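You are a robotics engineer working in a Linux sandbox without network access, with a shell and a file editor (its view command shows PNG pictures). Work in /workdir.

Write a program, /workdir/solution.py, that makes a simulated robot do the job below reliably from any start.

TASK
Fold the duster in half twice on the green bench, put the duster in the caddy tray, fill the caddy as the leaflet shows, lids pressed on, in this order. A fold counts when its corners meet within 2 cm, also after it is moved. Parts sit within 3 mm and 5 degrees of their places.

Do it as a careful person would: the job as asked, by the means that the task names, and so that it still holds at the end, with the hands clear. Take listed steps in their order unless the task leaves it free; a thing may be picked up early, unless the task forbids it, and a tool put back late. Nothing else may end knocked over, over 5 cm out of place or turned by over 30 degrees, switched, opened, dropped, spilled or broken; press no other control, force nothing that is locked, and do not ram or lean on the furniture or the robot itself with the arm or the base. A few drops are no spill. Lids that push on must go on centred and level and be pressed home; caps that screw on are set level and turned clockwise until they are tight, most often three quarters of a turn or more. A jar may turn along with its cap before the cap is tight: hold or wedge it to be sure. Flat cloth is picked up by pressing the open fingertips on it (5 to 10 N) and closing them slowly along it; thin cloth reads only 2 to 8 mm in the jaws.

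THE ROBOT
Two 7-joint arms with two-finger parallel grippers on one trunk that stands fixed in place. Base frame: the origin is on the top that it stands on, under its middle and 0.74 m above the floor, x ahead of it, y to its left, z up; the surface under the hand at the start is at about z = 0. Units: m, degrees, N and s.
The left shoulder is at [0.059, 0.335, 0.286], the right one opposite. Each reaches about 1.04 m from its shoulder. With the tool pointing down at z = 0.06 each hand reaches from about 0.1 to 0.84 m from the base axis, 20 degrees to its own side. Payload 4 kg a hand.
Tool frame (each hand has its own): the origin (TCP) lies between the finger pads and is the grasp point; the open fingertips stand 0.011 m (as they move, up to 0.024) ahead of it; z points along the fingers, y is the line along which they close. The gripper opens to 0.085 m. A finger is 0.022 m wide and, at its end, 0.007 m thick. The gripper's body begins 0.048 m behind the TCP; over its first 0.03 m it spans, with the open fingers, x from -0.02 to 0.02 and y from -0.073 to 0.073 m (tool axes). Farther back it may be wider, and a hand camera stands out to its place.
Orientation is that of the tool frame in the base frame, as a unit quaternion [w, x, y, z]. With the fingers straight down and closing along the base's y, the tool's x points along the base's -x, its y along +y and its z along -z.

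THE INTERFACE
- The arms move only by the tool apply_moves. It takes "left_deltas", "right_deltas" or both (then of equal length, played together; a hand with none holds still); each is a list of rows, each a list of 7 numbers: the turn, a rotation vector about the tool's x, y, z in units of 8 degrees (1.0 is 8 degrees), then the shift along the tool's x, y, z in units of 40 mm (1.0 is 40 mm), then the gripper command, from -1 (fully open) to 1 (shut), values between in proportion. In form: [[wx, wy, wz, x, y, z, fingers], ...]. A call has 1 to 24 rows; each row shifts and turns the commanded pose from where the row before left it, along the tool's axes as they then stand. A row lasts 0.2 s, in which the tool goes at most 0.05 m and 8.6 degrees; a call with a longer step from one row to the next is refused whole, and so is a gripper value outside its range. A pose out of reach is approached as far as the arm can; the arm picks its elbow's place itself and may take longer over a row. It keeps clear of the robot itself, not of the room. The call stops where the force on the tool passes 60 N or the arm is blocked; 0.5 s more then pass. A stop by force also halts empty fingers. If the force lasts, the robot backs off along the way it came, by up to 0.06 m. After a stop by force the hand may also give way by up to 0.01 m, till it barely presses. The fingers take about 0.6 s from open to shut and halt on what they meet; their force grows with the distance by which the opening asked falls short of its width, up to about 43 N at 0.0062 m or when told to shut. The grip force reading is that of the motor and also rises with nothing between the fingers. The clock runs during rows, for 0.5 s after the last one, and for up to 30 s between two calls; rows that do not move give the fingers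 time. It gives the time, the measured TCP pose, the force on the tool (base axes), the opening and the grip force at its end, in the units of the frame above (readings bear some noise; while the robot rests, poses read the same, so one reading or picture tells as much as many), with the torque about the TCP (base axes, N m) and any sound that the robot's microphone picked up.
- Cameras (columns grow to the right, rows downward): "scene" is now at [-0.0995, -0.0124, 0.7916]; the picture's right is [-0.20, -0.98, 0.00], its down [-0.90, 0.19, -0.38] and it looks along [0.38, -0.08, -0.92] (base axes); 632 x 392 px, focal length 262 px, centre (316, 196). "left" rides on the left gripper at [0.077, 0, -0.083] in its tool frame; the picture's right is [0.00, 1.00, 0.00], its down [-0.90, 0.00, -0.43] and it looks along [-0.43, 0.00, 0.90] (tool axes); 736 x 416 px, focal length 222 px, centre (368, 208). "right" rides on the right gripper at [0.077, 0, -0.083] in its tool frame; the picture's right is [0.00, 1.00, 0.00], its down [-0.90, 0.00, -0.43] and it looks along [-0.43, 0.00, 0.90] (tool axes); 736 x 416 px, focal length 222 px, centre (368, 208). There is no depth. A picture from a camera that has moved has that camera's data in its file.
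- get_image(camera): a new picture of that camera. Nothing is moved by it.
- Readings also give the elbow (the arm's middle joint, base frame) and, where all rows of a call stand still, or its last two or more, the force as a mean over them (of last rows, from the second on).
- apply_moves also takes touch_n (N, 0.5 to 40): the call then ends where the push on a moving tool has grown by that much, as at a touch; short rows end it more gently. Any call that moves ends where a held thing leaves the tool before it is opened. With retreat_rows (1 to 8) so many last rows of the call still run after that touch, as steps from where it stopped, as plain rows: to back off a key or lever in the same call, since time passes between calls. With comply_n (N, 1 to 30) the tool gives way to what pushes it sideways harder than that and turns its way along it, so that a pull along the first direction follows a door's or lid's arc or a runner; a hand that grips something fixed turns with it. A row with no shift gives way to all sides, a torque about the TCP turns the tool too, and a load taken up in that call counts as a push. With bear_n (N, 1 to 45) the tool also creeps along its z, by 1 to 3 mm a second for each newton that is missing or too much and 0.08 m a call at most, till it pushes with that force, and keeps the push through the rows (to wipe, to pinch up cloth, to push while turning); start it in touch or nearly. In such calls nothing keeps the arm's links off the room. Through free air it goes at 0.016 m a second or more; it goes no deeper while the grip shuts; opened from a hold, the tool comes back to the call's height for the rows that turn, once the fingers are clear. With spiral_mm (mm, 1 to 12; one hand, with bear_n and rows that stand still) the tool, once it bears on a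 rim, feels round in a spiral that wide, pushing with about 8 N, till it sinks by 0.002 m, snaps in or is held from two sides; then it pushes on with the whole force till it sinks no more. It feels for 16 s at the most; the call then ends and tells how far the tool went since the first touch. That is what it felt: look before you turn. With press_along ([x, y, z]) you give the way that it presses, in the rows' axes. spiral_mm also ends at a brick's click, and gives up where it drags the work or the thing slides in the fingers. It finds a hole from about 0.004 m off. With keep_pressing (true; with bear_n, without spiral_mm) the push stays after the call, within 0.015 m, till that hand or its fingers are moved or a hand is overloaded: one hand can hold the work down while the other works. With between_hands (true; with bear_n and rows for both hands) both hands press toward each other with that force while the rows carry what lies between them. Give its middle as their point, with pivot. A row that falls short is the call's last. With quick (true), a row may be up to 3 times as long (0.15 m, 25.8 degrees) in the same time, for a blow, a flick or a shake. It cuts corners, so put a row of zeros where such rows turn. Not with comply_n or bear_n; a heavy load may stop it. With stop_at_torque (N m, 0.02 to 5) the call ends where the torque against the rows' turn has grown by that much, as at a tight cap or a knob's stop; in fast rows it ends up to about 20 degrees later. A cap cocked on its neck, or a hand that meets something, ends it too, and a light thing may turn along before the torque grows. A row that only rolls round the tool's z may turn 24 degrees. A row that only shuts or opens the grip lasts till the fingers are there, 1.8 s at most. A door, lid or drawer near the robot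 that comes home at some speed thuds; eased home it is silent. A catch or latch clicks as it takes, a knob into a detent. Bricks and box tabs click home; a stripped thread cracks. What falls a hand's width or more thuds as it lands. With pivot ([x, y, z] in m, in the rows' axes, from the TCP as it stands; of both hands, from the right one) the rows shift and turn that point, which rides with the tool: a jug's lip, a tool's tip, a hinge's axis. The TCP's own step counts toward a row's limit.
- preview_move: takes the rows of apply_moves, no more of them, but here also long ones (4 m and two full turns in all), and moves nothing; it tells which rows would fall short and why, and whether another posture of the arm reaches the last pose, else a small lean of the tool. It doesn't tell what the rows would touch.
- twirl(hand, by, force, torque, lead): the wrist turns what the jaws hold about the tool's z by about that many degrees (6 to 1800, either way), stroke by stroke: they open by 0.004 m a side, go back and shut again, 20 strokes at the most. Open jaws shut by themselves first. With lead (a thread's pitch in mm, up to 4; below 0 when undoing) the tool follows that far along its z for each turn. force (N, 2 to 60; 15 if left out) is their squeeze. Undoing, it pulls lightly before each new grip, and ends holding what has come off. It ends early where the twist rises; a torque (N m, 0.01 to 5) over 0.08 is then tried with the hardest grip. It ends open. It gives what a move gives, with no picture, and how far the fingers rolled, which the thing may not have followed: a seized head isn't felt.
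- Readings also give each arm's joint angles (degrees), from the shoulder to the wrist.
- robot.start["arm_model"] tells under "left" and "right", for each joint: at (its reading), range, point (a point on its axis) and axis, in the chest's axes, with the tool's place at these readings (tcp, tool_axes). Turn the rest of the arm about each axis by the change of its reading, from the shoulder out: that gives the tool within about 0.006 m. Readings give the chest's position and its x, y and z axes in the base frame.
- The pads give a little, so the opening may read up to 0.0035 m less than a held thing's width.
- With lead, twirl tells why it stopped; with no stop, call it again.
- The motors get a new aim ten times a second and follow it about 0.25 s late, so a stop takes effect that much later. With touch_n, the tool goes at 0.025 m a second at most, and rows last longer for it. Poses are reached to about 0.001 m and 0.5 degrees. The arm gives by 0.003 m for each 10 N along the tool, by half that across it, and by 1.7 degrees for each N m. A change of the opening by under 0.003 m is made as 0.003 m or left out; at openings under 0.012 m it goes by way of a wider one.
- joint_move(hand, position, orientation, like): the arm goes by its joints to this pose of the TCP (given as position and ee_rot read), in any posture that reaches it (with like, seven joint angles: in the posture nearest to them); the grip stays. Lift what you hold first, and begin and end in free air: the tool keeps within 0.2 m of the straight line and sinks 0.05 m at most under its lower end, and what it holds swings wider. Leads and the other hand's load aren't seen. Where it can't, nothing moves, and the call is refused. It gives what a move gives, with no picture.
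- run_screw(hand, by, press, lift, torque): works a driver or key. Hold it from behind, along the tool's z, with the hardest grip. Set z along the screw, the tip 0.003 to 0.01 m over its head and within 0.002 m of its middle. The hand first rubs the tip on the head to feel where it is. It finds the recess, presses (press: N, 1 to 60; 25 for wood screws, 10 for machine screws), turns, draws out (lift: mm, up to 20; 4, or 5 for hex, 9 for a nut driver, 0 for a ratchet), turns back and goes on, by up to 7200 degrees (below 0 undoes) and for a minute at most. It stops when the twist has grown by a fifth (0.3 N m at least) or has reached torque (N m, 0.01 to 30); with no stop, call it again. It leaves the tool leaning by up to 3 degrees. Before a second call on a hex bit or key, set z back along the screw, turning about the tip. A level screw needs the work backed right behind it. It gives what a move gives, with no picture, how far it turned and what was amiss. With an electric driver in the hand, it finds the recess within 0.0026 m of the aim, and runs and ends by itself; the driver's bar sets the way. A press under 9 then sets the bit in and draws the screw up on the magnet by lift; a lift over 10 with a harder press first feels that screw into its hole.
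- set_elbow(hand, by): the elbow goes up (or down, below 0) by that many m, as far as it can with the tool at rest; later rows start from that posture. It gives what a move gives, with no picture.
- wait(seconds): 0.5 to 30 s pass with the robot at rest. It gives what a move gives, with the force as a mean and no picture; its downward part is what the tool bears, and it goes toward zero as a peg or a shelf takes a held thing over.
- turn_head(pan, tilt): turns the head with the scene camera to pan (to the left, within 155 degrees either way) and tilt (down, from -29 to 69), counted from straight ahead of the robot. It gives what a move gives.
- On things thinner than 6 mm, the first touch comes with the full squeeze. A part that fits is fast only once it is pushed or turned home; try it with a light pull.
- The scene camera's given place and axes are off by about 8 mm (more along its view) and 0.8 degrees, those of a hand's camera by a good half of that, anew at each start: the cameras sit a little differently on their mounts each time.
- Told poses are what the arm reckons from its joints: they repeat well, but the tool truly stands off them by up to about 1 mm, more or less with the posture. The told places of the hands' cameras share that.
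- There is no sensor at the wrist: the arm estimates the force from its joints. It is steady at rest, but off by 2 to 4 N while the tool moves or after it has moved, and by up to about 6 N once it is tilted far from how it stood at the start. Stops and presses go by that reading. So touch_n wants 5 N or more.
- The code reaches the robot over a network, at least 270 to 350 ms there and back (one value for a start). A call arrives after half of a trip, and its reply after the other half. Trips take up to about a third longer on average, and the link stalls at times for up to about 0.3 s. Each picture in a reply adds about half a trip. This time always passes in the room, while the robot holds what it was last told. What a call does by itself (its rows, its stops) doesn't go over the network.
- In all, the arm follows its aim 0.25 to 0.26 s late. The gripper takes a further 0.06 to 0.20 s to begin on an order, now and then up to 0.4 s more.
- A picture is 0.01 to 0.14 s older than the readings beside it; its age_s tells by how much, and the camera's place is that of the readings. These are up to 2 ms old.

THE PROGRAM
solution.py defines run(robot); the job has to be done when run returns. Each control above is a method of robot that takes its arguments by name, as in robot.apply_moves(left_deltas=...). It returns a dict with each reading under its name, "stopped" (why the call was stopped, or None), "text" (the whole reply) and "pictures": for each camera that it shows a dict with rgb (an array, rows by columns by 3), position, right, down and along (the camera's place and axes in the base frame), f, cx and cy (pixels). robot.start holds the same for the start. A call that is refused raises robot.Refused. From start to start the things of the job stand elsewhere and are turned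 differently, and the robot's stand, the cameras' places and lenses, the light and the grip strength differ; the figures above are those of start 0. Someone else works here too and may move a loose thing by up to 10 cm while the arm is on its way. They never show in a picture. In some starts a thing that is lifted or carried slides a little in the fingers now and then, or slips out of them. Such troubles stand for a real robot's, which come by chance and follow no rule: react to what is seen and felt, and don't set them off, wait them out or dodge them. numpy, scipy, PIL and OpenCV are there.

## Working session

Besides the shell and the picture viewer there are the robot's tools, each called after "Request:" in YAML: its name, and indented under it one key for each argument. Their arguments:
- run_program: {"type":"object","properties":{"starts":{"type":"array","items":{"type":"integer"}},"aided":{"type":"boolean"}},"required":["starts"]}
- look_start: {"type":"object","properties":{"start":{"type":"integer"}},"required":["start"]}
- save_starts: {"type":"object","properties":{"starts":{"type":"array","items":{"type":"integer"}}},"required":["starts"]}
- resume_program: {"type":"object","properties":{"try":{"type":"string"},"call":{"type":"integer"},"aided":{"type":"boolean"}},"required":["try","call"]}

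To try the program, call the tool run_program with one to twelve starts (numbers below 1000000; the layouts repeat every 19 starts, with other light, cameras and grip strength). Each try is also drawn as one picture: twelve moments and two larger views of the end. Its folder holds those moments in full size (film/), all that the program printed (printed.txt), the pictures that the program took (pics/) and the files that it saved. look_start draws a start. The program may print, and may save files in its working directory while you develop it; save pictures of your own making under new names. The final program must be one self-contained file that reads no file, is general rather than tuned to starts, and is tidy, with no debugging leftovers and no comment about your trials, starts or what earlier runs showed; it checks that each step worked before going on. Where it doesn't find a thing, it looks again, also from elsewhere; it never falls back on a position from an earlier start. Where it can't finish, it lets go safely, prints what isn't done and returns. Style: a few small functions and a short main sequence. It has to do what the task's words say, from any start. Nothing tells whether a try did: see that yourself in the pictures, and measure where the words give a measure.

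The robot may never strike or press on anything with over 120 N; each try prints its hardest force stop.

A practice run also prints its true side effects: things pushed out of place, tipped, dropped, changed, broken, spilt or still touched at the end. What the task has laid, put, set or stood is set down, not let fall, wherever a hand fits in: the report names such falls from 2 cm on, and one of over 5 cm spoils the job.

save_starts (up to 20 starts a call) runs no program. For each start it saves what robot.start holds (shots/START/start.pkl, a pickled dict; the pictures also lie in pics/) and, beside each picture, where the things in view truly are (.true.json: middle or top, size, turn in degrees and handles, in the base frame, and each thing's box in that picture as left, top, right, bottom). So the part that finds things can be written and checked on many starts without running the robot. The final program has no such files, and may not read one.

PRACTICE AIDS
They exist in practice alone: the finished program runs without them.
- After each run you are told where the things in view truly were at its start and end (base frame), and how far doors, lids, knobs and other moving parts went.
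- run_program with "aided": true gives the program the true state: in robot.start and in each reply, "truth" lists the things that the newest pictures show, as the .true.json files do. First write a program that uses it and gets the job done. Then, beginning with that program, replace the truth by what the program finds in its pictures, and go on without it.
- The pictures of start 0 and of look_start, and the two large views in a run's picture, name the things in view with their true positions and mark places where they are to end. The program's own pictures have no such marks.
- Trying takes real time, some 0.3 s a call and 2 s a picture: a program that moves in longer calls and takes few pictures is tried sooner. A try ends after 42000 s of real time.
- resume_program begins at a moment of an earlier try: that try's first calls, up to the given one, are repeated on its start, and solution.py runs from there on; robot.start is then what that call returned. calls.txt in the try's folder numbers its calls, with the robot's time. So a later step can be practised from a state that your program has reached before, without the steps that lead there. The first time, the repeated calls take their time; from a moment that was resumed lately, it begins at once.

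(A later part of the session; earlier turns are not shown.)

View /workdir/v/a.png

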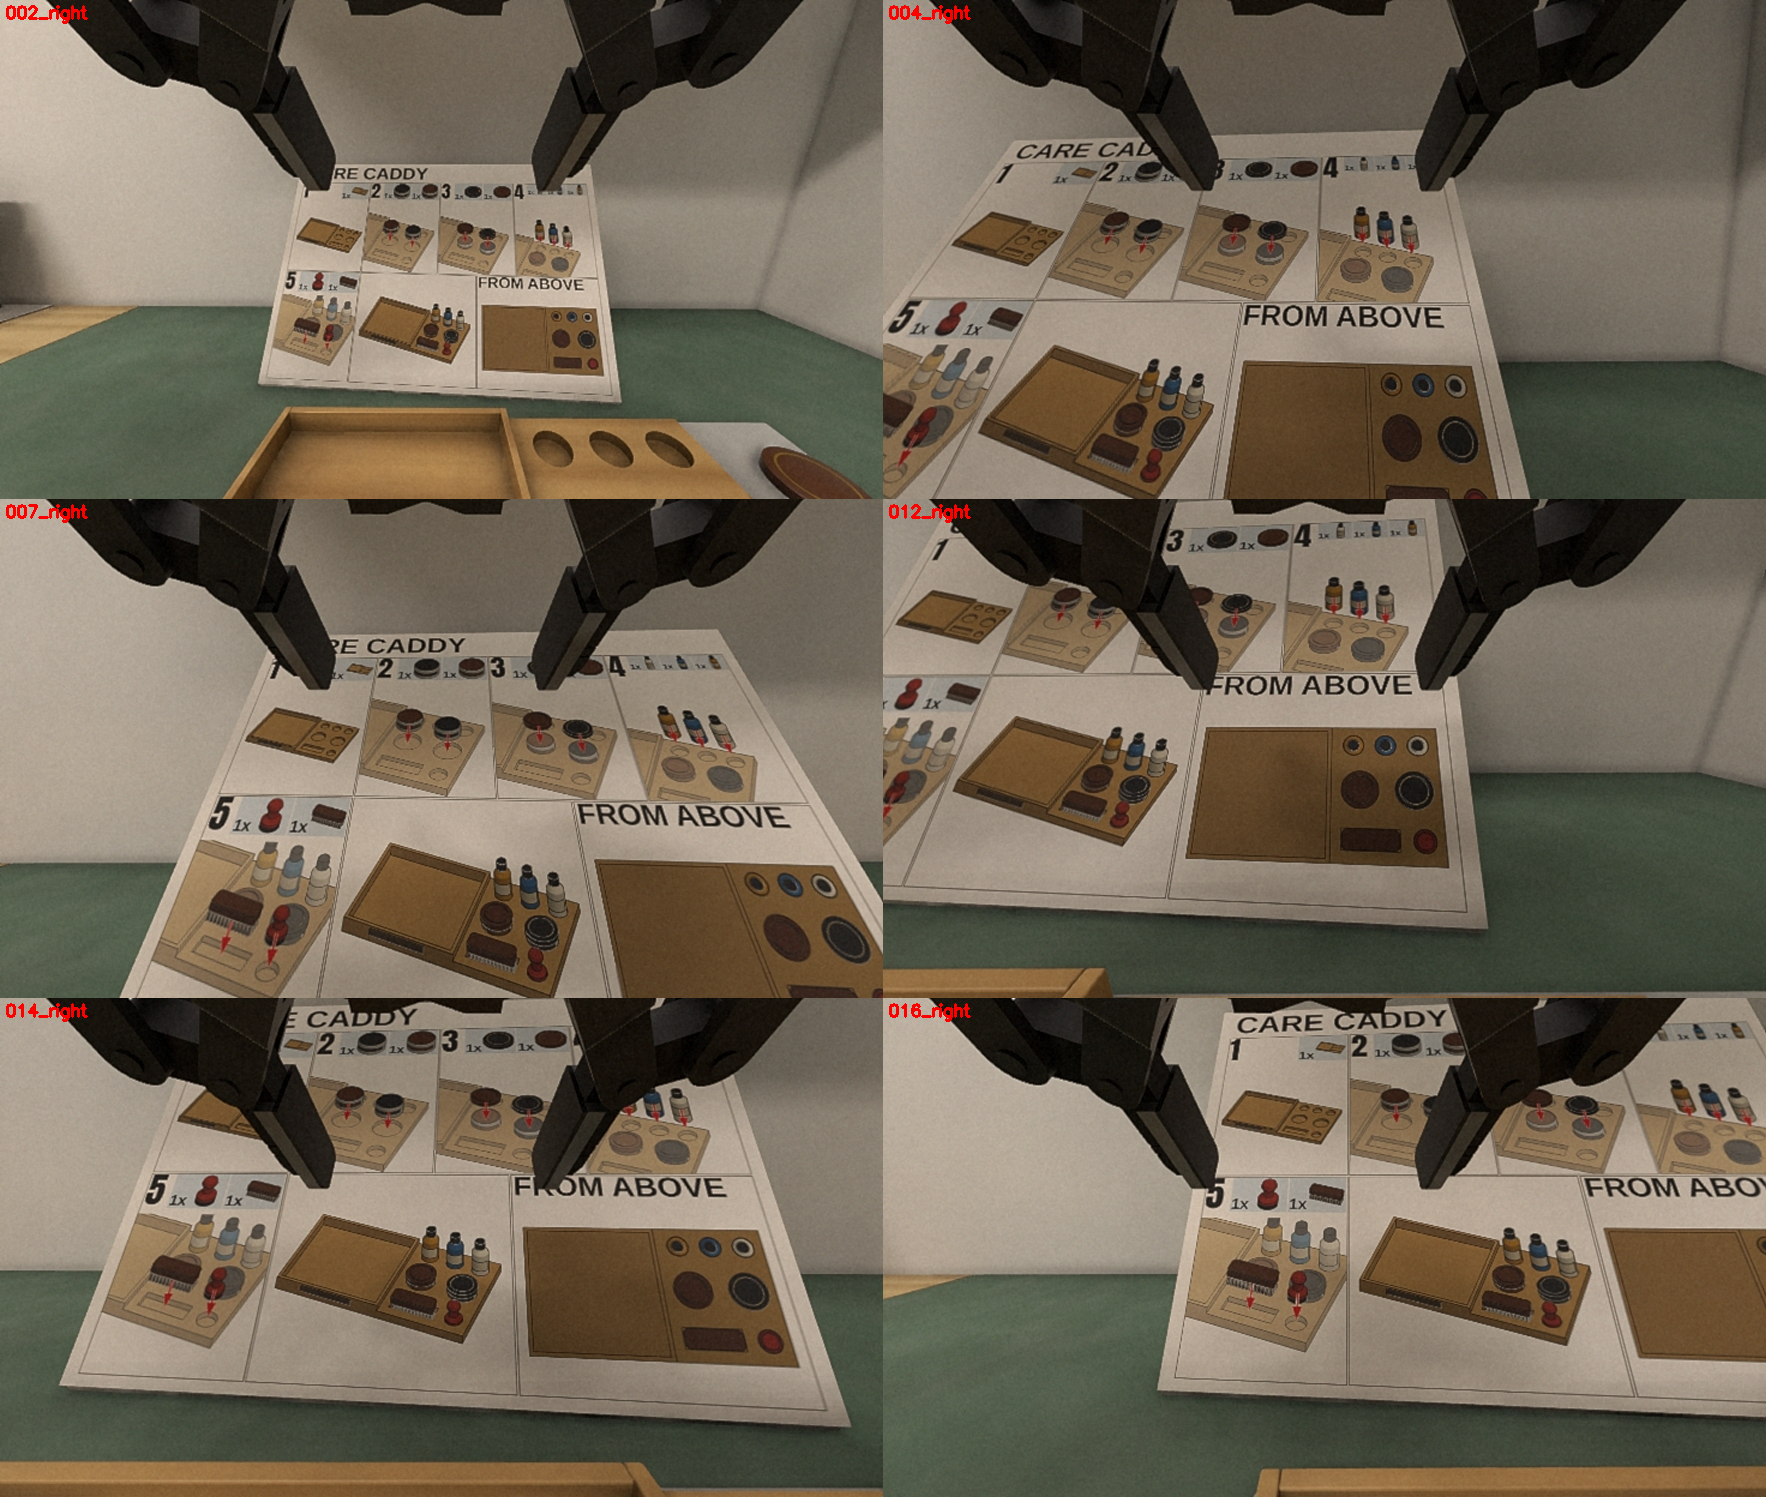

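View /workdir/v/b.png

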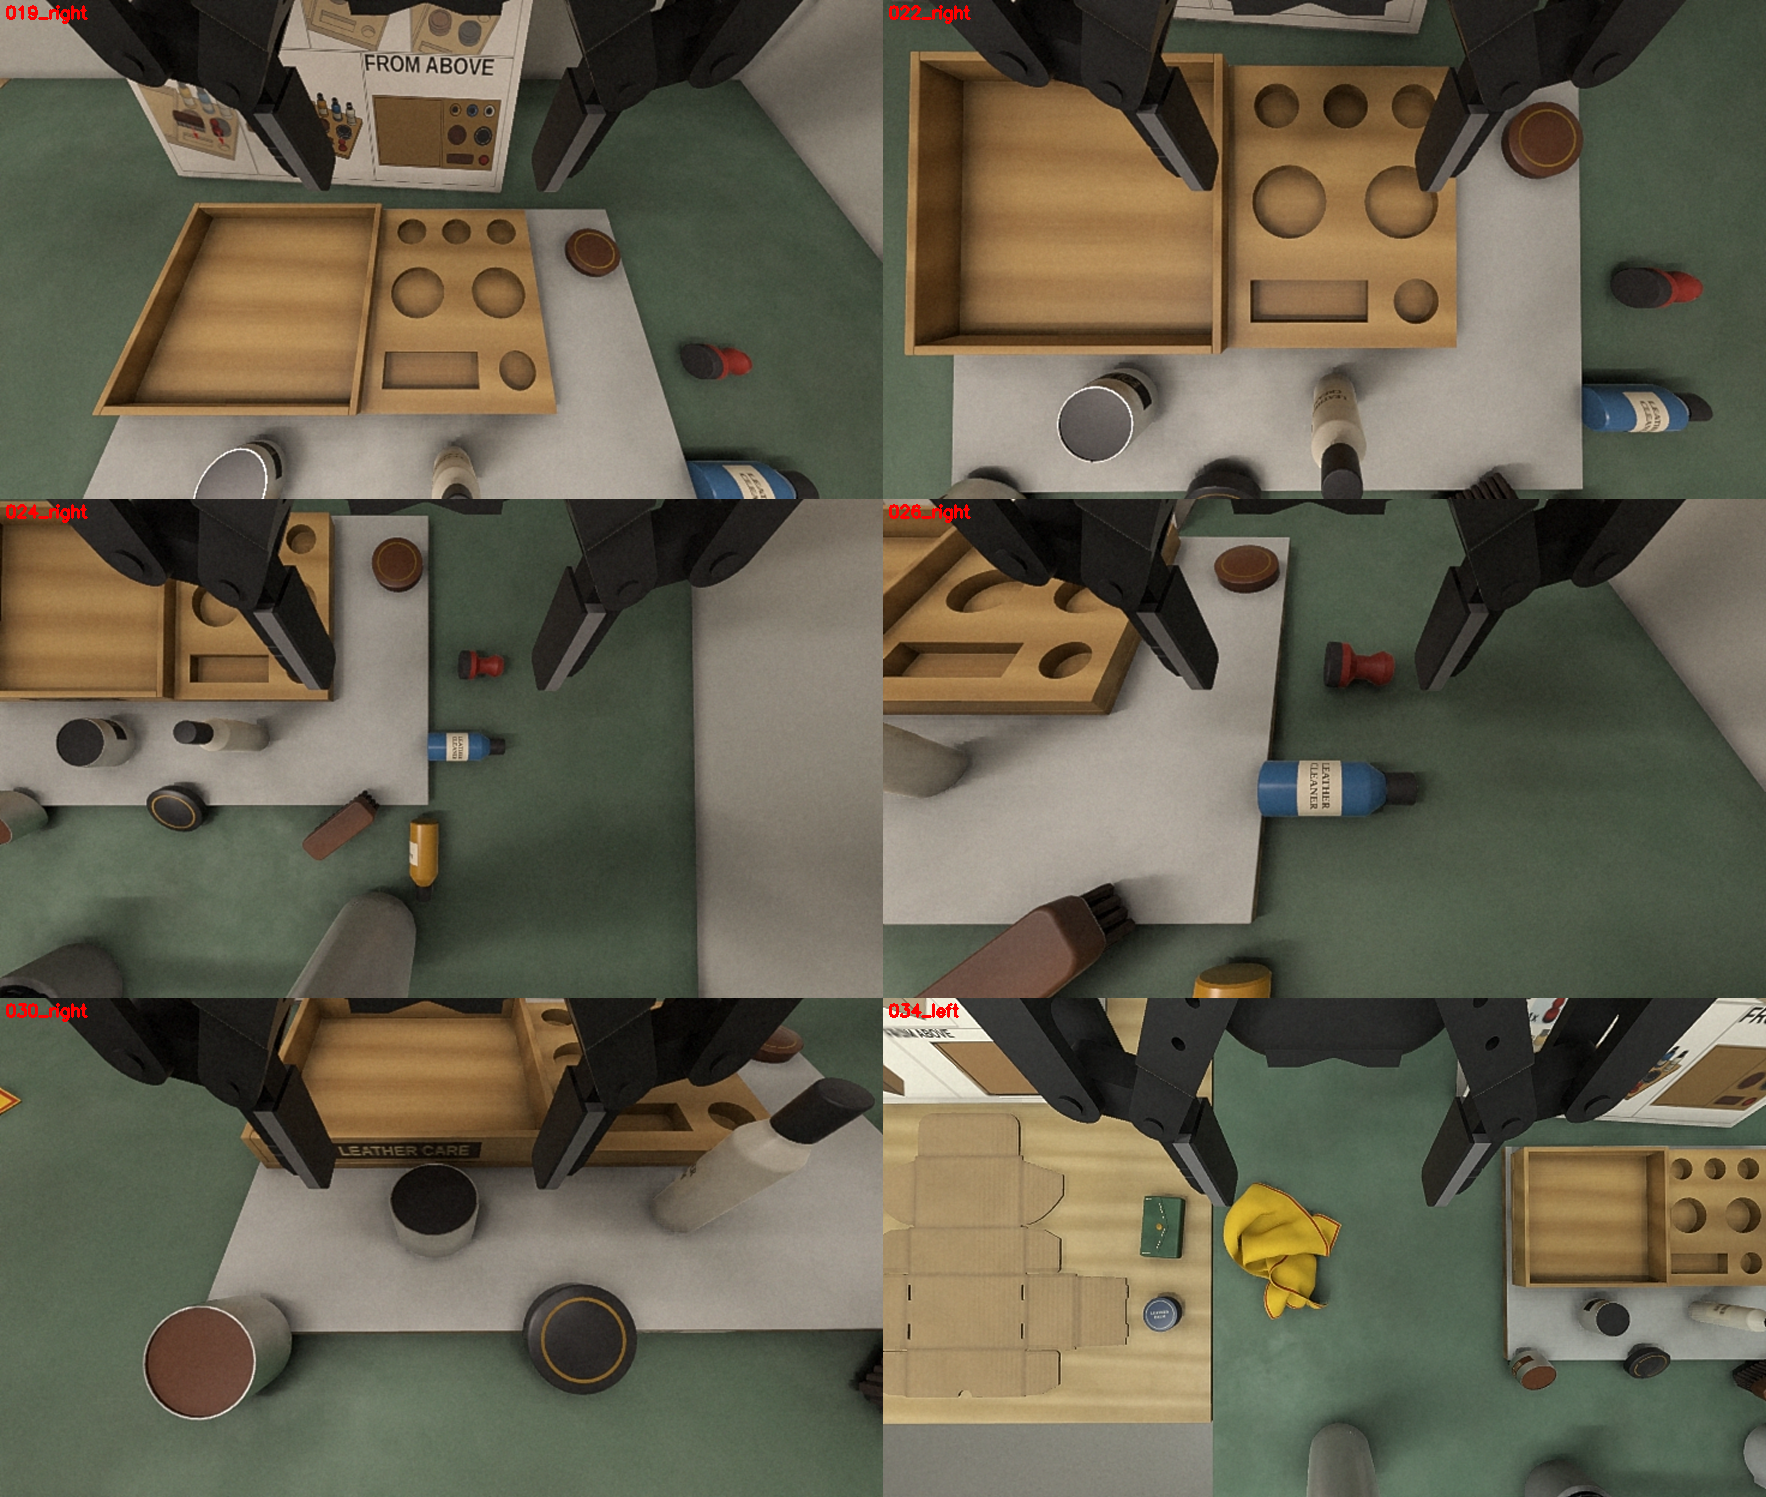

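```bash
cd /workdir && python3 -c "
import pickle,numpy as np
for s in range(19):
    d=pickle.load(open(f'shots/{s}/start.pkl','rb'))
    print(s,d['left_position'],d['left_ee_rot'],d['left_joint angles'],d['right_position'],d['right_joint angles'],d['head pan, tilt'],[p['f'] for p in d['pictures'].values()],d['pictures']['scene']['position'],d['chest position'])
"; grep -h '"name"' shots/*/pics/*.true.json | python3 -c "
import sys,re,collections
print(collections.Counter(re.findall(r'\"name\": \"([^\"]*)\"',sys.stdin.read())))"
```

```text
0 [0.4246, 0.1769, 0.2967] [0.001, -0.001, 1.0, 0.0] [-7.2, 16.9, -39.4, 92.7, 11.1, 74.3, 146.0] [0.3505, -0.1363, 0.3572] [14.0, 6.1, -21.9, 91.3, 2.2, 83.1, 144.0] [-11.6, 67.4] [262.1, 221.8, 221.8] [-0.0995 -0.0124  0.7916] [-0.0002, 0.0001, 0.2858]
1 [0.4418, 0.1262, 0.2593] [0.0, -0.001, 1.0, -0.001] [6.6, 22.4, -30.3, 91.0, 11.7, 69.8, 140.8] [0.4458, -0.3122, 0.2553] [-48.2, 43.4, -90.2, 99.2, 43.7, 83.4, 131.6] [-13.9, 68.8] [266.7, 221.8, 221.8] [-0.1021 -0.0144  0.7902] [0.0, -0.0001, 0.2858]
2 [0.4563, 0.056, 0.2677] [-0.002, -0.004, 1.0, -0.002] [19.8, 27.4, -23.1, 80.4, 10.6, 74.4, 136.0] [0.3927, -0.3757, 0.3503] [100.7, -24.7, 81.4, 96.7, 24.6, 87.6, 158.8] [-14.9, 68.8] [262.2, 221.8, 221.8] [-0.1022 -0.0153  0.7902] [-0.0002, 0.0001, 0.2859]
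3 [0.4394, 0.1358, 0.2863] [0.001, -0.001, 1.0, -0.001] [5.8, 20.0, -29.5, 88.9, 10.1, 73.7, 143.3] [0.3624, -0.283, 0.3128] [114.5, -31.5, 72.1, 106.7, 29.9, 84.7, 131.7] [-20.0, 68.8] [237.1, 221.8, 221.8] [-0.1039 -0.0205  0.7903] [-0.0, -0.0001, 0.2858]
4 [0.4511, 0.089, 0.2742] [-0.001, -0.001, 1.0, 0.001] [13.3, 24.9, -27.7, 83.9, 11.7, 74.1, 137.9] [0.4755, -0.4387, 0.2775] [21.7, 23.1, 52.9, 91.4, -18.8, 75.0, -146.0] [-17.0, 67.0] [320.5, 221.8, 221.8] [-0.0996 -0.0185  0.7898] [-0.0, 0.0, 0.2859]
5 [0.4522, 0.0832, 0.3067] [0.001, 0.0, 1.0, 0.0] [-3.1, 33.9, -62.8, 78.2, 30.0, 85.3, 122.3] [0.5188, -0.4708, 0.2616] [13.1, 30.6, 49.8, 83.5, -23.5, 76.8, -141.9] [-21.8, 67.2] [264.0, 221.8, 221.8] [-0.1024 -0.0231  0.7919] [-0.0001, 0.0001, 0.2857]
6 [0.3758, 0.0249, 0.2672] [0.001, -0.001, 1.0, 0.0] [48.1, 19.7, 6.0, 89.9, -2.1, 70.4, 138.1] [0.4362, -0.4504, 0.2581] [24.7, 20.3, 57.9, 100.1, -18.3, 69.8, -142.0] [-21.8, 65.2] [238.3, 221.8, 221.8] [-0.0997 -0.0241  0.7941] [0.0001, -0.0002, 0.2859]
7 [0.4154, 0.1979, 0.2984] [-0.001, -0.002, 1.0, -0.001] [-5.0, 13.2, -31.4, 95.3, 7.0, 73.6, 152.2] [0.3448, -0.1491, 0.3589] [12.0, 4.3, -21.8, 92.9, 1.5, 83.1, 146.2] [-12.5, 66.9] [285.0, 221.8, 221.8] [-0.0991 -0.0135  0.7922] [-0.0, -0.0001, 0.286]
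8 [0.3738, 0.0318, 0.3255] [0.0, 0.0, 1.0, -0.001] [25.7, 19.0, -25.1, 82.0, 8.0, 80.7, 129.1] [0.4425, -0.3162, 0.276] [-49.6, 41.5, -91.5, 97.1, 41.7, 85.6, 133.8] [-19.0, 66.0] [249.6, 221.8, 221.8] [-0.0998 -0.0208  0.7932] [0.0001, -0.0001, 0.2859]
9 [0.4453, 0.1134, 0.2506] [0.0, -0.001, 1.0, 0.0] [7.8, 24.3, -31.2, 90.3, 13.2, 69.1, 138.5] [0.2976, -0.2302, 0.3544] [86.5, -15.3, 48.9, 105.9, 11.4, 84.3, 140.3] [-13.3, 68.8] [315.3, 221.8, 221.8] [-0.1019 -0.0137  0.7902] [-0.0002, -0.0001, 0.2859]
10 [0.5443, 0.2646, 0.2614] [0.0, 0.0, 1.0, 0.0] [-25.9, 40.4, -63.7, 79.0, 35.9, 82.2, 143.2] [0.4705, -0.274, 0.3016] [-39.1, 36.5, -81.5, 88.3, 36.2, 86.1, 136.9] [-7.9, 64.1] [302.5, 221.8, 221.8] [-0.0943 -0.0092  0.7952] [0.0, 0.0001, 0.2858]
11 [0.4461, 0.1124, 0.2299] [-0.001, 0.0, 1.0, 0.0] [9.5, 25.3, -28.8, 92.4, 13.0, 65.7, 138.6] [0.3242, -0.1908, 0.3559] [27.1, -1.8, -0.4, 99.3, 0.0, 82.4, 152.5] [-12.7, 66.5] [233.8, 221.8, 221.8] [-0.0985 -0.0138  0.7926] [-0.0, -0.0, 0.2857]
12 [0.5435, 0.009, 0.3041] [0.0, 0.0, 1.0, 0.0] [25.8, 40.6, -18.9, 49.9, 12.2, 91.0, 139.8] [0.3719, -0.3958, 0.35] [100.6, -37.2, 68.0, 98.9, 34.2, 95.8, 146.4] [-18.1, 64.3] [255.7, 221.8, 221.8] [-0.0971 -0.0205  0.7951] [-0.0, -0.0, 0.2861]
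13 [0.4335, 0.1531, 0.2801] [0.0, -0.001, 1.0, 0.001] [-3.3, 20.4, -39.6, 91.7, 13.5, 72.8, 141.4] [0.4929, -0.2301, 0.2878] [-25.0, 32.1, -62.9, 84.7, 28.7, 80.5, 140.9] [-9.9, 66.9] [239.8, 221.8, 221.8] [-0.0985 -0.0107  0.7922] [-0.0001, -0.0001, 0.2858]
14 [0.5361, 0.0898, 0.2304] [0.0, -0.001, 1.0, 0.0] [13.2, 36.2, -24.5, 73.3, 14.8, 73.6, 142.3] [0.4266, -0.3362, 0.2964] [120.3, -41.7, 79.1, 100.1, 40.9, 89.6, 135.0] [-23.6, 68.8] [276.5, 221.8, 221.8] [-0.1053 -0.024   0.7902] [0.0, -0.0001, 0.2857]
15 [0.3685, 0.0771, 0.3325] [0.0, 0.0, 1.0, 0.001] [24.7, 13.3, -18.7, 87.3, 4.4, 80.1, 136.3] [0.3698, -0.2741, 0.3451] [116.8, -30.4, 71.8, 100.5, 28.7, 89.9, 132.3] [-21.3, 68.8] [255.8, 221.8, 221.8] [-0.1043 -0.0217  0.7902] [0.0002, 0.0001, 0.2859]
16 [0.4225, 0.181, 0.3017] [0.0, 0.0, 1.0, 0.0] [-3.6, 15.1, -33.2, 92.7, 8.5, 74.8, 149.0] [0.3542, -0.1269, 0.3602] [10.8, 7.6, -27.4, 89.5, 3.5, 83.8, 141.7] [-7.8, 65.1] [290.5, 221.8, 221.8] [-0.0956 -0.0089  0.7942] [0.0001, -0.0001, 0.2857]
17 [0.4461, 0.1124, 0.2301] [0.0, -0.001, 1.0, 0.0] [7.7, 25.8, -31.7, 92.4, 14.5, 66.0, 137.2] [0.3039, -0.222, 0.3504] [87.8, -13.3, 51.2, 105.4, 10.4, 83.2, 141.3] [-20.5, 68.8] [245.7, 221.8, 221.8] [-0.104  -0.021   0.7902] [-0.0, 0.0, 0.2857]
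18 [0.5351, 0.0937, 0.2929] [0.0, 0.0, 1.0, 0.0] [9.3, 35.3, -33.5, 65.4, 18.7, 84.4, 140.4] [0.472, -0.2712, 0.2884] [-38.4, 38.0, -81.5, 89.7, 37.7, 84.9, 135.2] [-20.8, 62.8] [251.7, 221.8, 221.8] [-0.0962 -0.0242  0.7969] [0.0, 0.0001, 0.2859]
Counter({'polish tin': 114, 'polish lid': 114, 'duster': 57, 'green bench': 57, 'caddy tray': 57, 'small cleaner bottle': 57, 'small cream bottle': 57, 'polish knob': 57, 'care caddy': 57, 'caddy board': 57, 'caddy leaflet': 57, 'small oil bottle': 54, 'shine brush': 54, 'leather coin purse': 3})
```

View /workdir/runs/002_start0/film.png

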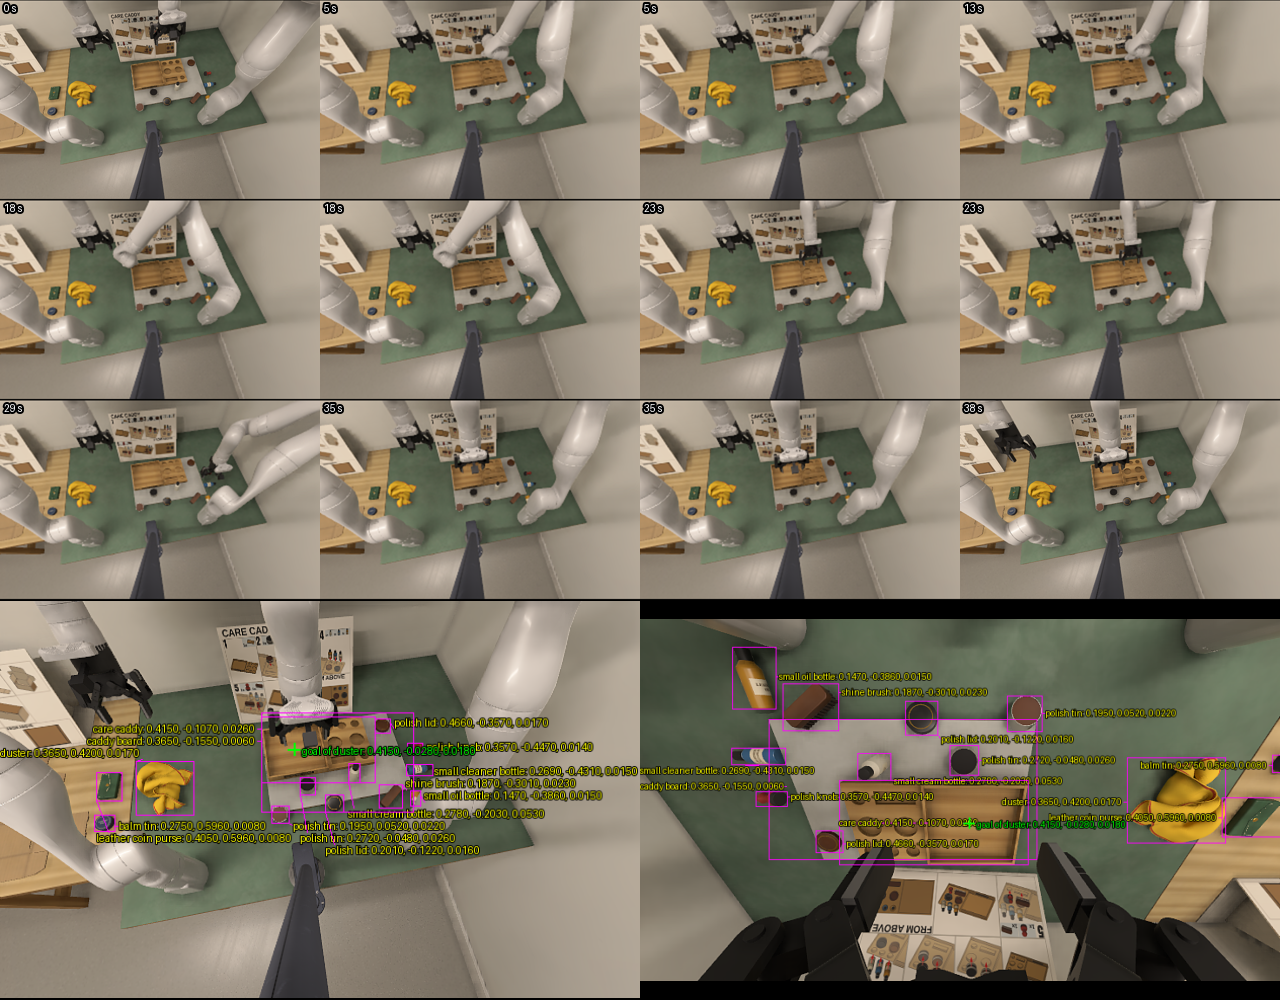

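```bash
cd /workdir && cat >> dev/base0.py <<'E'
def aim(cam,tgt,up=(0,0,1)):
    "tool pose so that the hand camera is at cam looking at tgt; fingers appear towards 'up'"
    al=unit(np.array(tgt,float)-cam); dn=unit(np.array(up,float)-al*(al@np.array(up,float))); rt=np.cross(dn,al)
    Ct=np.array([[0,1,0],[-.9026,0,-.4305],[-.4305,0,.9026]]).T
    R=np.array([rt,dn,al]).T@Ct.T
    R=Rot.from_matrix(R).as_matrix()
    return np.array(cam)-R@[.077,0,-.083],R
def duster(b,c='scene'):
    p=b.look(c); T=p['truth']; T=T['things'] if isinstance(T,dict) else T
    t=[t for t in T if t['name']=='duster']
    if t: print('  duster',t[0]['own_corners'],t[0]['lies_open'],t[0]['top_z']); return np.array(t[0]['own_corners'])
def pinch(b,h,xy,R,w=.035,bear=7,zt=.05):
    b.grip[h]=1-2*w/.085
    b.go(h,[*xy,.1],R); b.go(h,[*xy,zt],R)
    b.go(h,[*xy,.005],R,step=.005,touch_n=5); b.info(h,'touch')
    g0=b.grip[h]; b.grip[h]=1
    b.play({h:[[0,0,0,0,0,0,float(g)] for g in [g0,g0,*np.linspace(g0,1,10),1,1]]},bear_n=bear); b.info(h,'pinched')
E
cat dev/base0.py > solution.py; cat >> solution.py <<'E'
def run(robot):
    b=Bot(robot)
    t=time.time()
    C=duster(b)
    b.go('right',*aim([.33,.0,.22],[.38,.35,.12]))
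    b.look('right')
    d=unit([-.4,.9])
    xy=C[3,:2]+d*.012
    R=down(24)
    pinch(b,'left',xy,R)
    print(time.time()-t)
    b.look('left'); b.look('right')
    b.go('left',[*xy,.08],R,step=.02); b.info('left'); b.look('left'); duster(b,'right')
    b.go('left',[*xy,.25],R,step=.02); b.info('left'); b.look('left'); duster(b,'right')
    b.go('left',[.38,.33,.47],R,step=.02); b.info('left'); b.look('left'); duster(b,'right')
    robot.wait(seconds=2); duster(b,'right')
    print(time.time()-t)
E
```

```text
(no output)
```

Request:
run_program:
  starts: [0]
  aided: true

```text
start 0: the program ran to its end; ended at 30 s after 20 calls; force stops 0; side effects: duster is still touched; picture: runs/003_start0/film.png
truly, at the start (base frame, m): duster middle [0.365, 0.42, 0.017], its own corners [[0.29, 0.347, 0.012], [0.268, 0.432, 0.014], [0.429, 0.43, 0.001], [0.409, 0.327, 0.001]], 25% lying open; green bench top [0.375, -0.085, 0.0], turned 90.0 degrees; caddy tray top [0.415, -0.028, 0.018], turned 90.0 degrees; small oil bottle middle [0.147, -0.386, 0.015], turned -90.0 degrees; small cleaner bottle middle [0.269, -0.431, 0.015], turned 180.0 degrees; small cream bottle middle [0.278, -0.203, 0.053], turned 119.0 degrees; polish tin middle [0.195, 0.052, 0.022], turned -177.0 degrees; polish tin middle [0.272, -0.048, 0.026], turned 83.0 degrees; shine brush middle [0.187, -0.301, 0.023], turned 127.0 degrees; polish knob middle [0.357, -0.447, 0.014], turned -37.0 degrees; polish lid middle [0.466, -0.357, 0.017], turned 21.0 degrees; polish lid middle [0.201, -0.122, 0.016], turned -10.0 degrees; care caddy middle [0.415, -0.107, 0.026], turned -90.0 degrees; caddy board middle [0.365, -0.155, 0.006], turned -90.0 degrees; caddy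 leaflet middle [0.664, -0.065, 0.133], turned -93.0 degrees
truly, at the end (base frame, m): duster middle [0.382, 0.33, 0.245], its own corners [[0.438, 0.29, 0.186], [0.383, 0.328, 0.051], [0.355, 0.366, 0.189], [0.382, 0.33, 0.444]], 14% lying open; green bench top [0.375, -0.085, 0.0], turned 90.0 degrees; caddy tray top [0.415, -0.028, 0.018], turned 90.0 degrees; small oil bottle middle [0.147, -0.386, 0.015], turned -90.0 degrees; small cleaner bottle middle [0.269, -0.431, 0.015], turned 180.0 degrees; small cream bottle middle [0.278, -0.203, 0.053], turned 119.0 degrees; polish tin middle [0.195, 0.052, 0.022], turned -177.0 degrees; polish tin middle [0.272, -0.048, 0.026], turned 83.0 degrees; shine brush middle [0.187, -0.301, 0.023], turned 127.0 degrees; polish knob middle [0.357, -0.447, 0.014], turned -37.0 degrees; polish lid middle [0.466, -0.357, 0.017], turned 21.0 degrees; polish lid middle [0.201, -0.122, 0.016], turned -10.0 degrees; care caddy middle [0.415, -0.107, 0.026], turned -90.0 degrees; caddy board middle [0.365, -0.155, 0.006], turned -90.0 degrees; caddy leaflet middle [0.664, -0.065, 0.133], turned -93.0 degrees
  duster [[0.29, 0.347, 0.012], [0.268, 0.432, 0.014], [0.429, 0.43, 0.001], [0.409, 0.327, 0.001]] 0.25 0.056
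STOP stopped in row 7 (left hand): the force on the tool changed by as much as was asked; the commanded pose now lies on the row's line, as far along as the tool got
touch left t 10.9 p [0.4037, 0.3375, 0.0256] F [1.1, -0.8, 1.2] w 0.0352 g 0.2 J [-14.1, 36.4, -16.9, 125.3, 27.0, 21.9, 131.1]
pinched left t 14.8 p [0.4042, 0.3391, 0.0261] F [-0.6, 1.3, 7.1] w 0.0019 g 30.1 J [-13.5, 36.3, -16.4, 125.1, 27.2, 22.2, 130.4]
18.412777423858643
 left t 18.0 p [0.4036, 0.3369, 0.0769] F [0.4, -1.2, -1.2] w 0.0019 g 30.2 J [-19.7, 29.4, -24.2, 123.5, 22.5, 31.0, 135.1]
  duster [[0.289, 0.347, 0.011], [0.268, 0.432, 0.014], [0.428, 0.428, 0.001], [0.406, 0.337, 0.052]] 0.25 0.06
 left t 21.7 p [0.4042, 0.3388, 0.2505] F [1.4, 0.1, -1.6] w 0.0019 g 30.2 J [-31.5, 11.5, -34.7, 107.1, 6.7, 63.6, 150.1]
  duster [[0.323, 0.306, 0.001], [0.287, 0.373, 0.012], [0.44, 0.347, 0.001], [0.407, 0.339, 0.225]] 0.21 0.232
 left t 25.9 p [0.3794, 0.3292, 0.4693] F [0.7, 0.4, -0.8] w 0.0019 g 31.1 J [-31.5, 3.1, -33.8, 74.1, 1.8, 103.1, 154.0]
  duster [[0.433, 0.292, 0.186], [0.384, 0.311, 0.051], [0.381, 0.367, 0.191], [0.382, 0.33, 0.444]] 0.13 0.452
  duster [[0.449, 0.299, 0.186], [0.388, 0.321, 0.051], [0.354, 0.368, 0.189], [0.382, 0.33, 0.444]] 0.14 0.452
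56.741360902786255
```

```bash
cd /workdir; P=runs/003_start0/pics; python3 dev/mont.py v/a.png 2 1 1 $(ls $P/*.png | tail -n +5)
```

```text
(no output)
```

View /workdir/v/a.png

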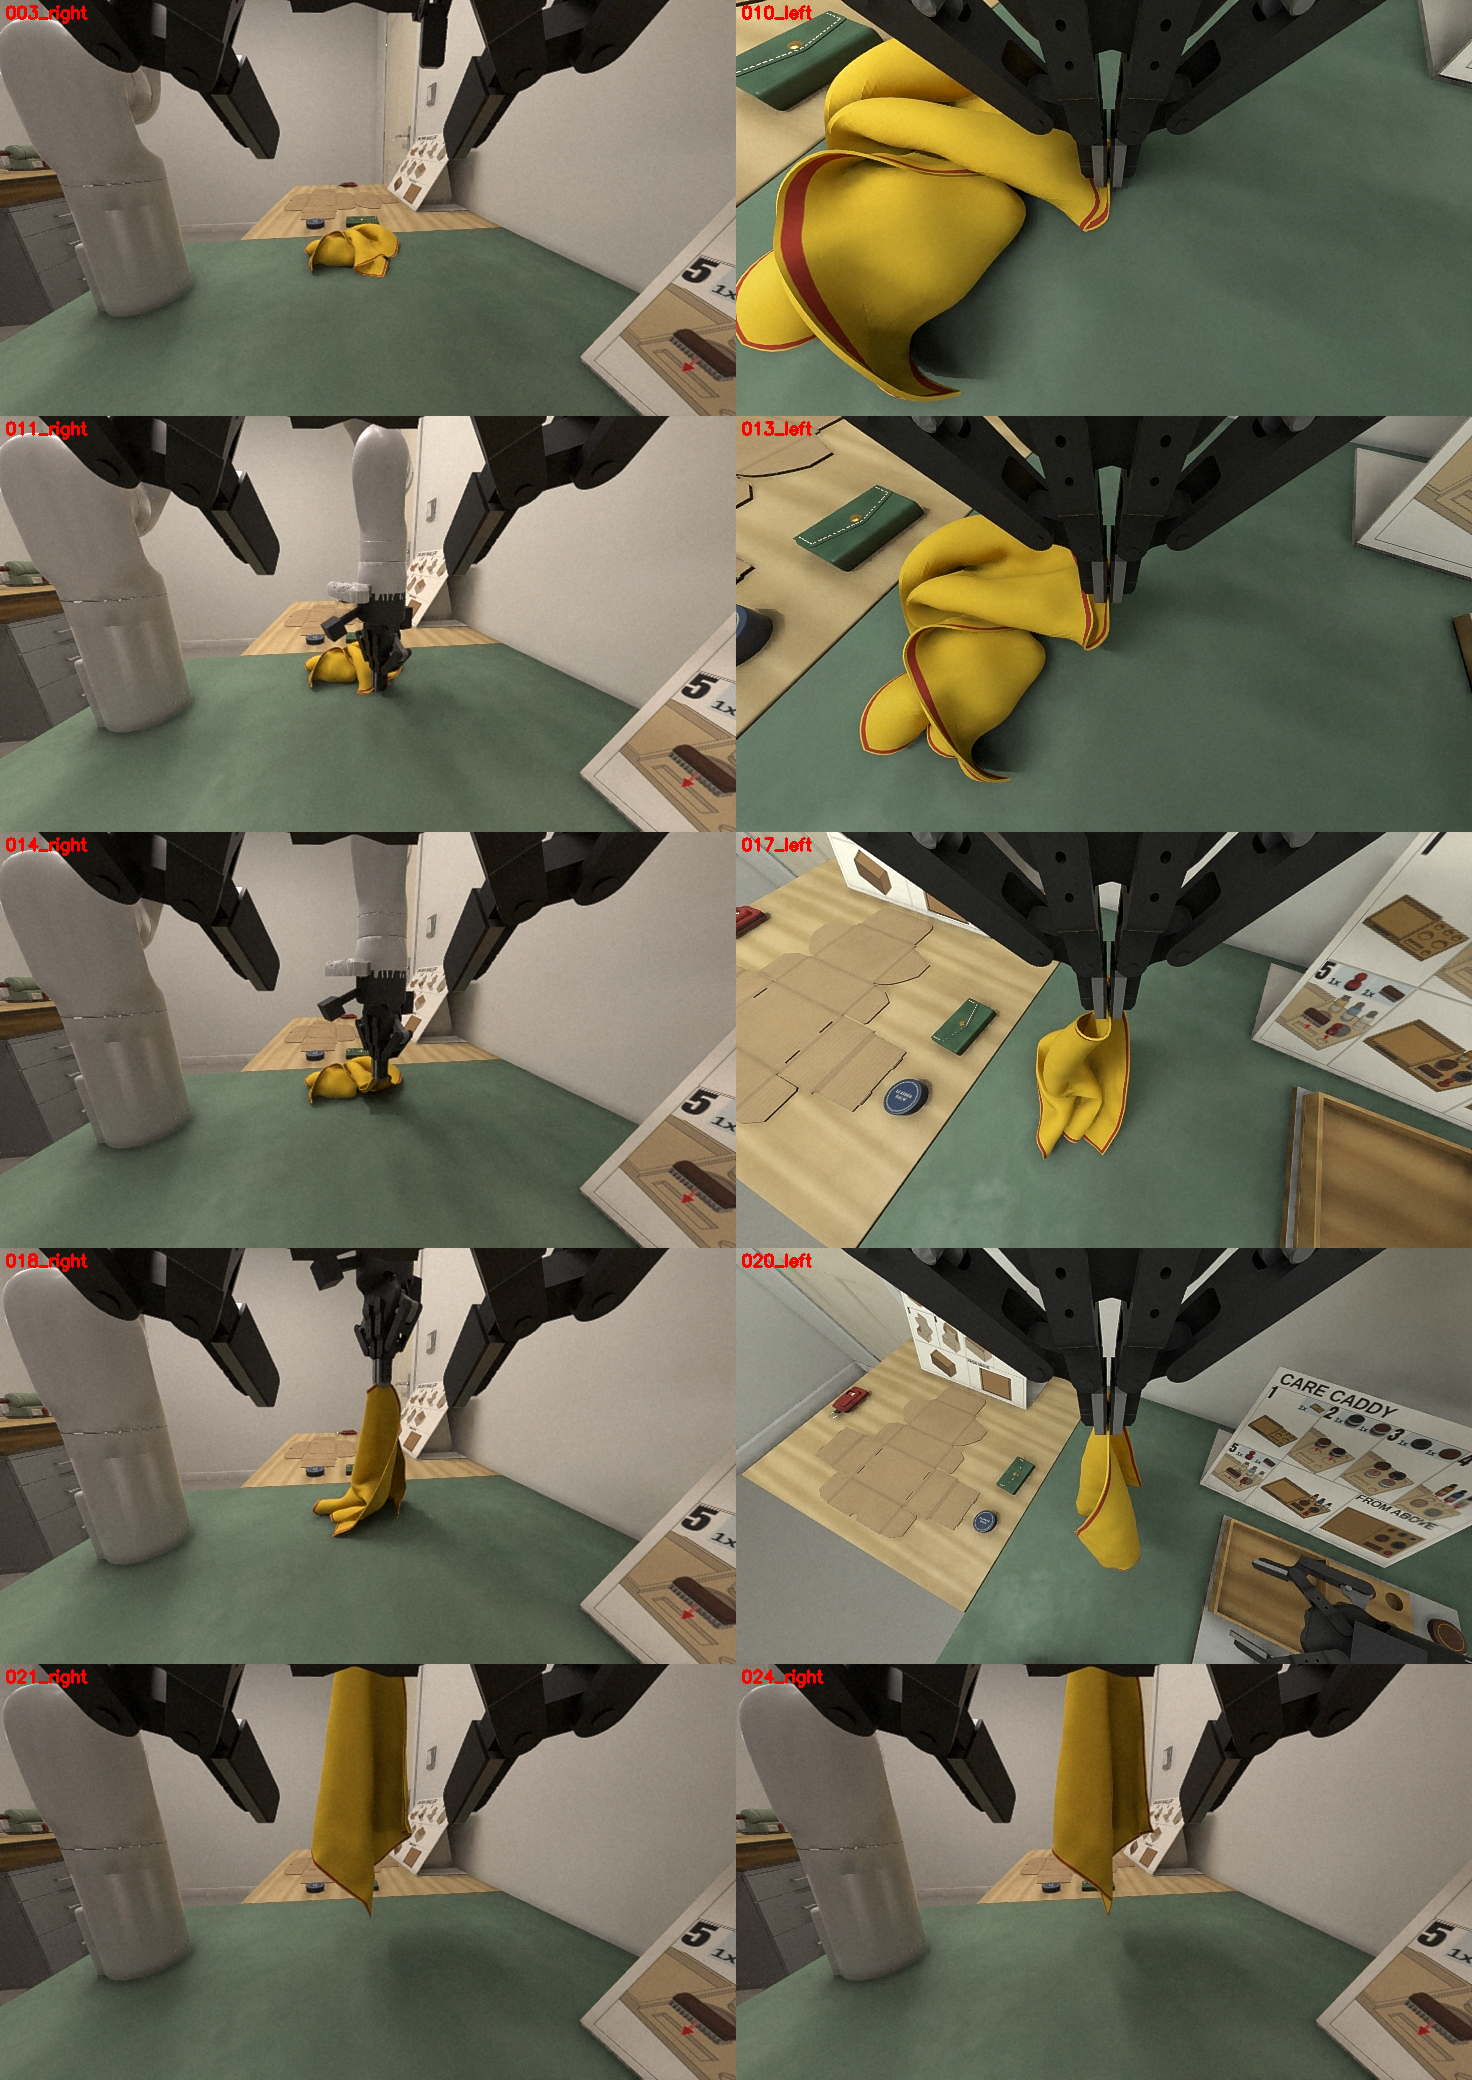

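```bash
cd /workdir && cat >> dev/base0.py <<'E'
def path(b,h,pts,step=.02,turn=8,**kw):
    rows=[]; st=b.pose(h)
    for p,R in pts:
        rows+=b.rows(h,p,R,step,turn,start=st); st=(np.array(p,float),R)
    return b.play({h:rows},**kw)
E
cat dev/base0.py > solution.py; cat >> solution.py <<'E'
def run(robot):
    b=Bot(robot)
    t=time.time()
    C=duster(b)
    b.go('right',*aim([.36,.08,.33],[.38,.28,.0],up=(0,1,0))) if 0 else None
    b.go('right',[.36,.12,.26],down(0,0)@rot([1,0,0],-20)@rot([0,1,0],0))
    b.info('right')
    d=unit([-.4,.9])
    xy=C[3,:2]+d*.012
    R=down(24)
    b.go('left',[*xy,.25],R)
    pinch(b,'left',xy,R)
    for yaw in (90,24,150):
        R=down(yaw)
        b.go('right',[.33,.0,.26],down(0,0))
        path(b,'left',[([.36,.33,.2],R),([.3,.33,.45],R)],step=.03)
        path(b,'left',[([.28,.33,.41],R),([.45,.33,.2],R),([.62,.33,.08],R)],step=.02)
        b.info('left'); duster(b,'scene')
        b.go('right',[.40,.2,.2],rot([1,0,0],25)@down(0,-15)); b.look('right')
    print(time.time()-t)
E
```

```text
(no output)
```

Request:
run_program:
  starts: [0]
  aided: true

```text
start 0: the program ran to its end; ended at 70 s after 29 calls; force stops 0; side effects: duster is still touched; picture: runs/004_start0/film.png
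truly, at the start (base frame, m): duster middle [0.365, 0.42, 0.017], its own corners [[0.29, 0.347, 0.012], [0.268, 0.432, 0.014], [0.429, 0.43, 0.001], [0.409, 0.327, 0.001]], 25% lying open; green bench top [0.375, -0.085, 0.0], turned 90.0 degrees; caddy tray top [0.415, -0.028, 0.018], turned 90.0 degrees; small oil bottle middle [0.147, -0.386, 0.015], turned -90.0 degrees; small cleaner bottle middle [0.269, -0.431, 0.015], turned 180.0 degrees; small cream bottle middle [0.278, -0.203, 0.053], turned 119.0 degrees; polish tin middle [0.195, 0.052, 0.022], turned -177.0 degrees; polish tin middle [0.272, -0.048, 0.026], turned 83.0 degrees; shine brush middle [0.187, -0.301, 0.023], turned 127.0 degrees; polish knob middle [0.357, -0.447, 0.014], turned -37.0 degrees; polish lid middle [0.466, -0.357, 0.017], turned 21.0 degrees; polish lid middle [0.201, -0.122, 0.016], turned -10.0 degrees; care caddy middle [0.415, -0.107, 0.026], turned -90.0 degrees; caddy board middle [0.365, -0.155, 0.006], turned -90.0 degrees; caddy leaflet middle [0.664, -0.065, 0.133], turned -93.0 degrees
truly, at the end (base frame, m): duster middle [0.463, 0.33, 0.014], its own corners [[0.374, 0.423, 0.001], [0.323, 0.285, 0.001], [0.438, 0.282, 0.001], [0.619, 0.333, 0.054]], 38% lying open; green bench top [0.375, -0.085, 0.0], turned 90.0 degrees; caddy tray top [0.415, -0.028, 0.018], turned 90.0 degrees; small oil bottle middle [0.147, -0.386, 0.015], turned -90.0 degrees; small cleaner bottle middle [0.269, -0.431, 0.015], turned 180.0 degrees; small cream bottle middle [0.278, -0.203, 0.053], turned 119.0 degrees; polish tin middle [0.195, 0.052, 0.022], turned -177.0 degrees; polish tin middle [0.272, -0.048, 0.026], turned 83.0 degrees; shine brush middle [0.187, -0.301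, 0.023], turned 127.0 degrees; polish knob middle [0.357, -0.447, 0.014], turned -37.0 degrees; polish lid middle [0.466, -0.357, 0.017], turned 21.0 degrees; polish lid middle [0.201, -0.122, 0.016], turned -10.0 degrees; leather coin purse middle [0.405, 0.596, 0.008], turned -4.0 degrees; care caddy middle [0.415, -0.107, 0.026], turned -90.0 degrees; caddy leaflet middle [0.664, -0.065, 0.133], turned -93.0 degrees; caddy board middle [0.365, -0.155, 0.006], turned -90.0 degrees
  duster [[0.29, 0.347, 0.012], [0.268, 0.432, 0.014], [0.429, 0.43, 0.001], [0.409, 0.327, 0.001]] 0.25 0.056
 right t 2.8 p [0.3593, 0.1202, 0.2594] F [-1.0, 0.6, 0.9] w 0.0851 g 0.0 J [30.2, 26.1, -28.2, 88.8, 0.9, 51.4, 125.3]
STOP stopped in row 7 (left hand): the force on the tool changed by as much as was asked; the commanded pose now lies on the row's line, as far along as the tool got
touch left t 9.6 p [0.4047, 0.3379, 0.0252] F [0.7, -1.5, 2.2] w 0.0352 g 0.0 J [-12.6, 36.2, -15.5, 125.3, 26.5, 21.6, 131.2]
pinched left t 14.8 p [0.4051, 0.3386, 0.0258] F [0.3, -1.1, 8.0] w 0.0026 g 42.7 J [-13.4, 36.1, -15.9, 125.5, 26.5, 21.3, 131.3]
 left t 28.3 p [0.6195, 0.3318, 0.0784] F [-0.4, 0.7, -0.8] w 0.0026 g 42.8 J [-4.5, 47.3, -7.7, 79.0, 7.0, 54.4, 85.1]
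  duster [[0.467, 0.375, 0.001], [0.3, 0.36, 0.002], [0.374, 0.336, 0.022], [0.619, 0.332, 0.053]] 0.49 0.064
 left t 46.6 p [0.62, 0.3286, 0.0792] F [0.0, -1.7, -1.1] w 0.0026 g 43.2 J [-12.1, 49.3, -22.4, 78.5, 20.0, 56.3, 141.5]
  duster [[0.491, 0.33, 0.001], [0.268, 0.341, 0.002], [0.358, 0.344, 0.004], [0.619, 0.328, 0.053]] 0.53 0.064
 left t 66.4 p [0.6205, 0.3323, 0.0794] F [0.0, -1.3, -0.7] w 0.0019 g 42.6 J [0.9, 46.8, 2.1, 79.3, -1.7, 54.1, 31.8]
  duster [[0.374, 0.423, 0.001], [0.323, 0.285, 0.001], [0.438, 0.282, 0.001], [0.619, 0.333, 0.054]] 0.38 0.065
184.26338958740234
```

```bash
cd /workdir && P=runs/004_start0/pics; python3 dev/mont.py v/a.png 2 1 1 $(ls $P/*.png | tail -n +5)
```

```text
(no output)
```

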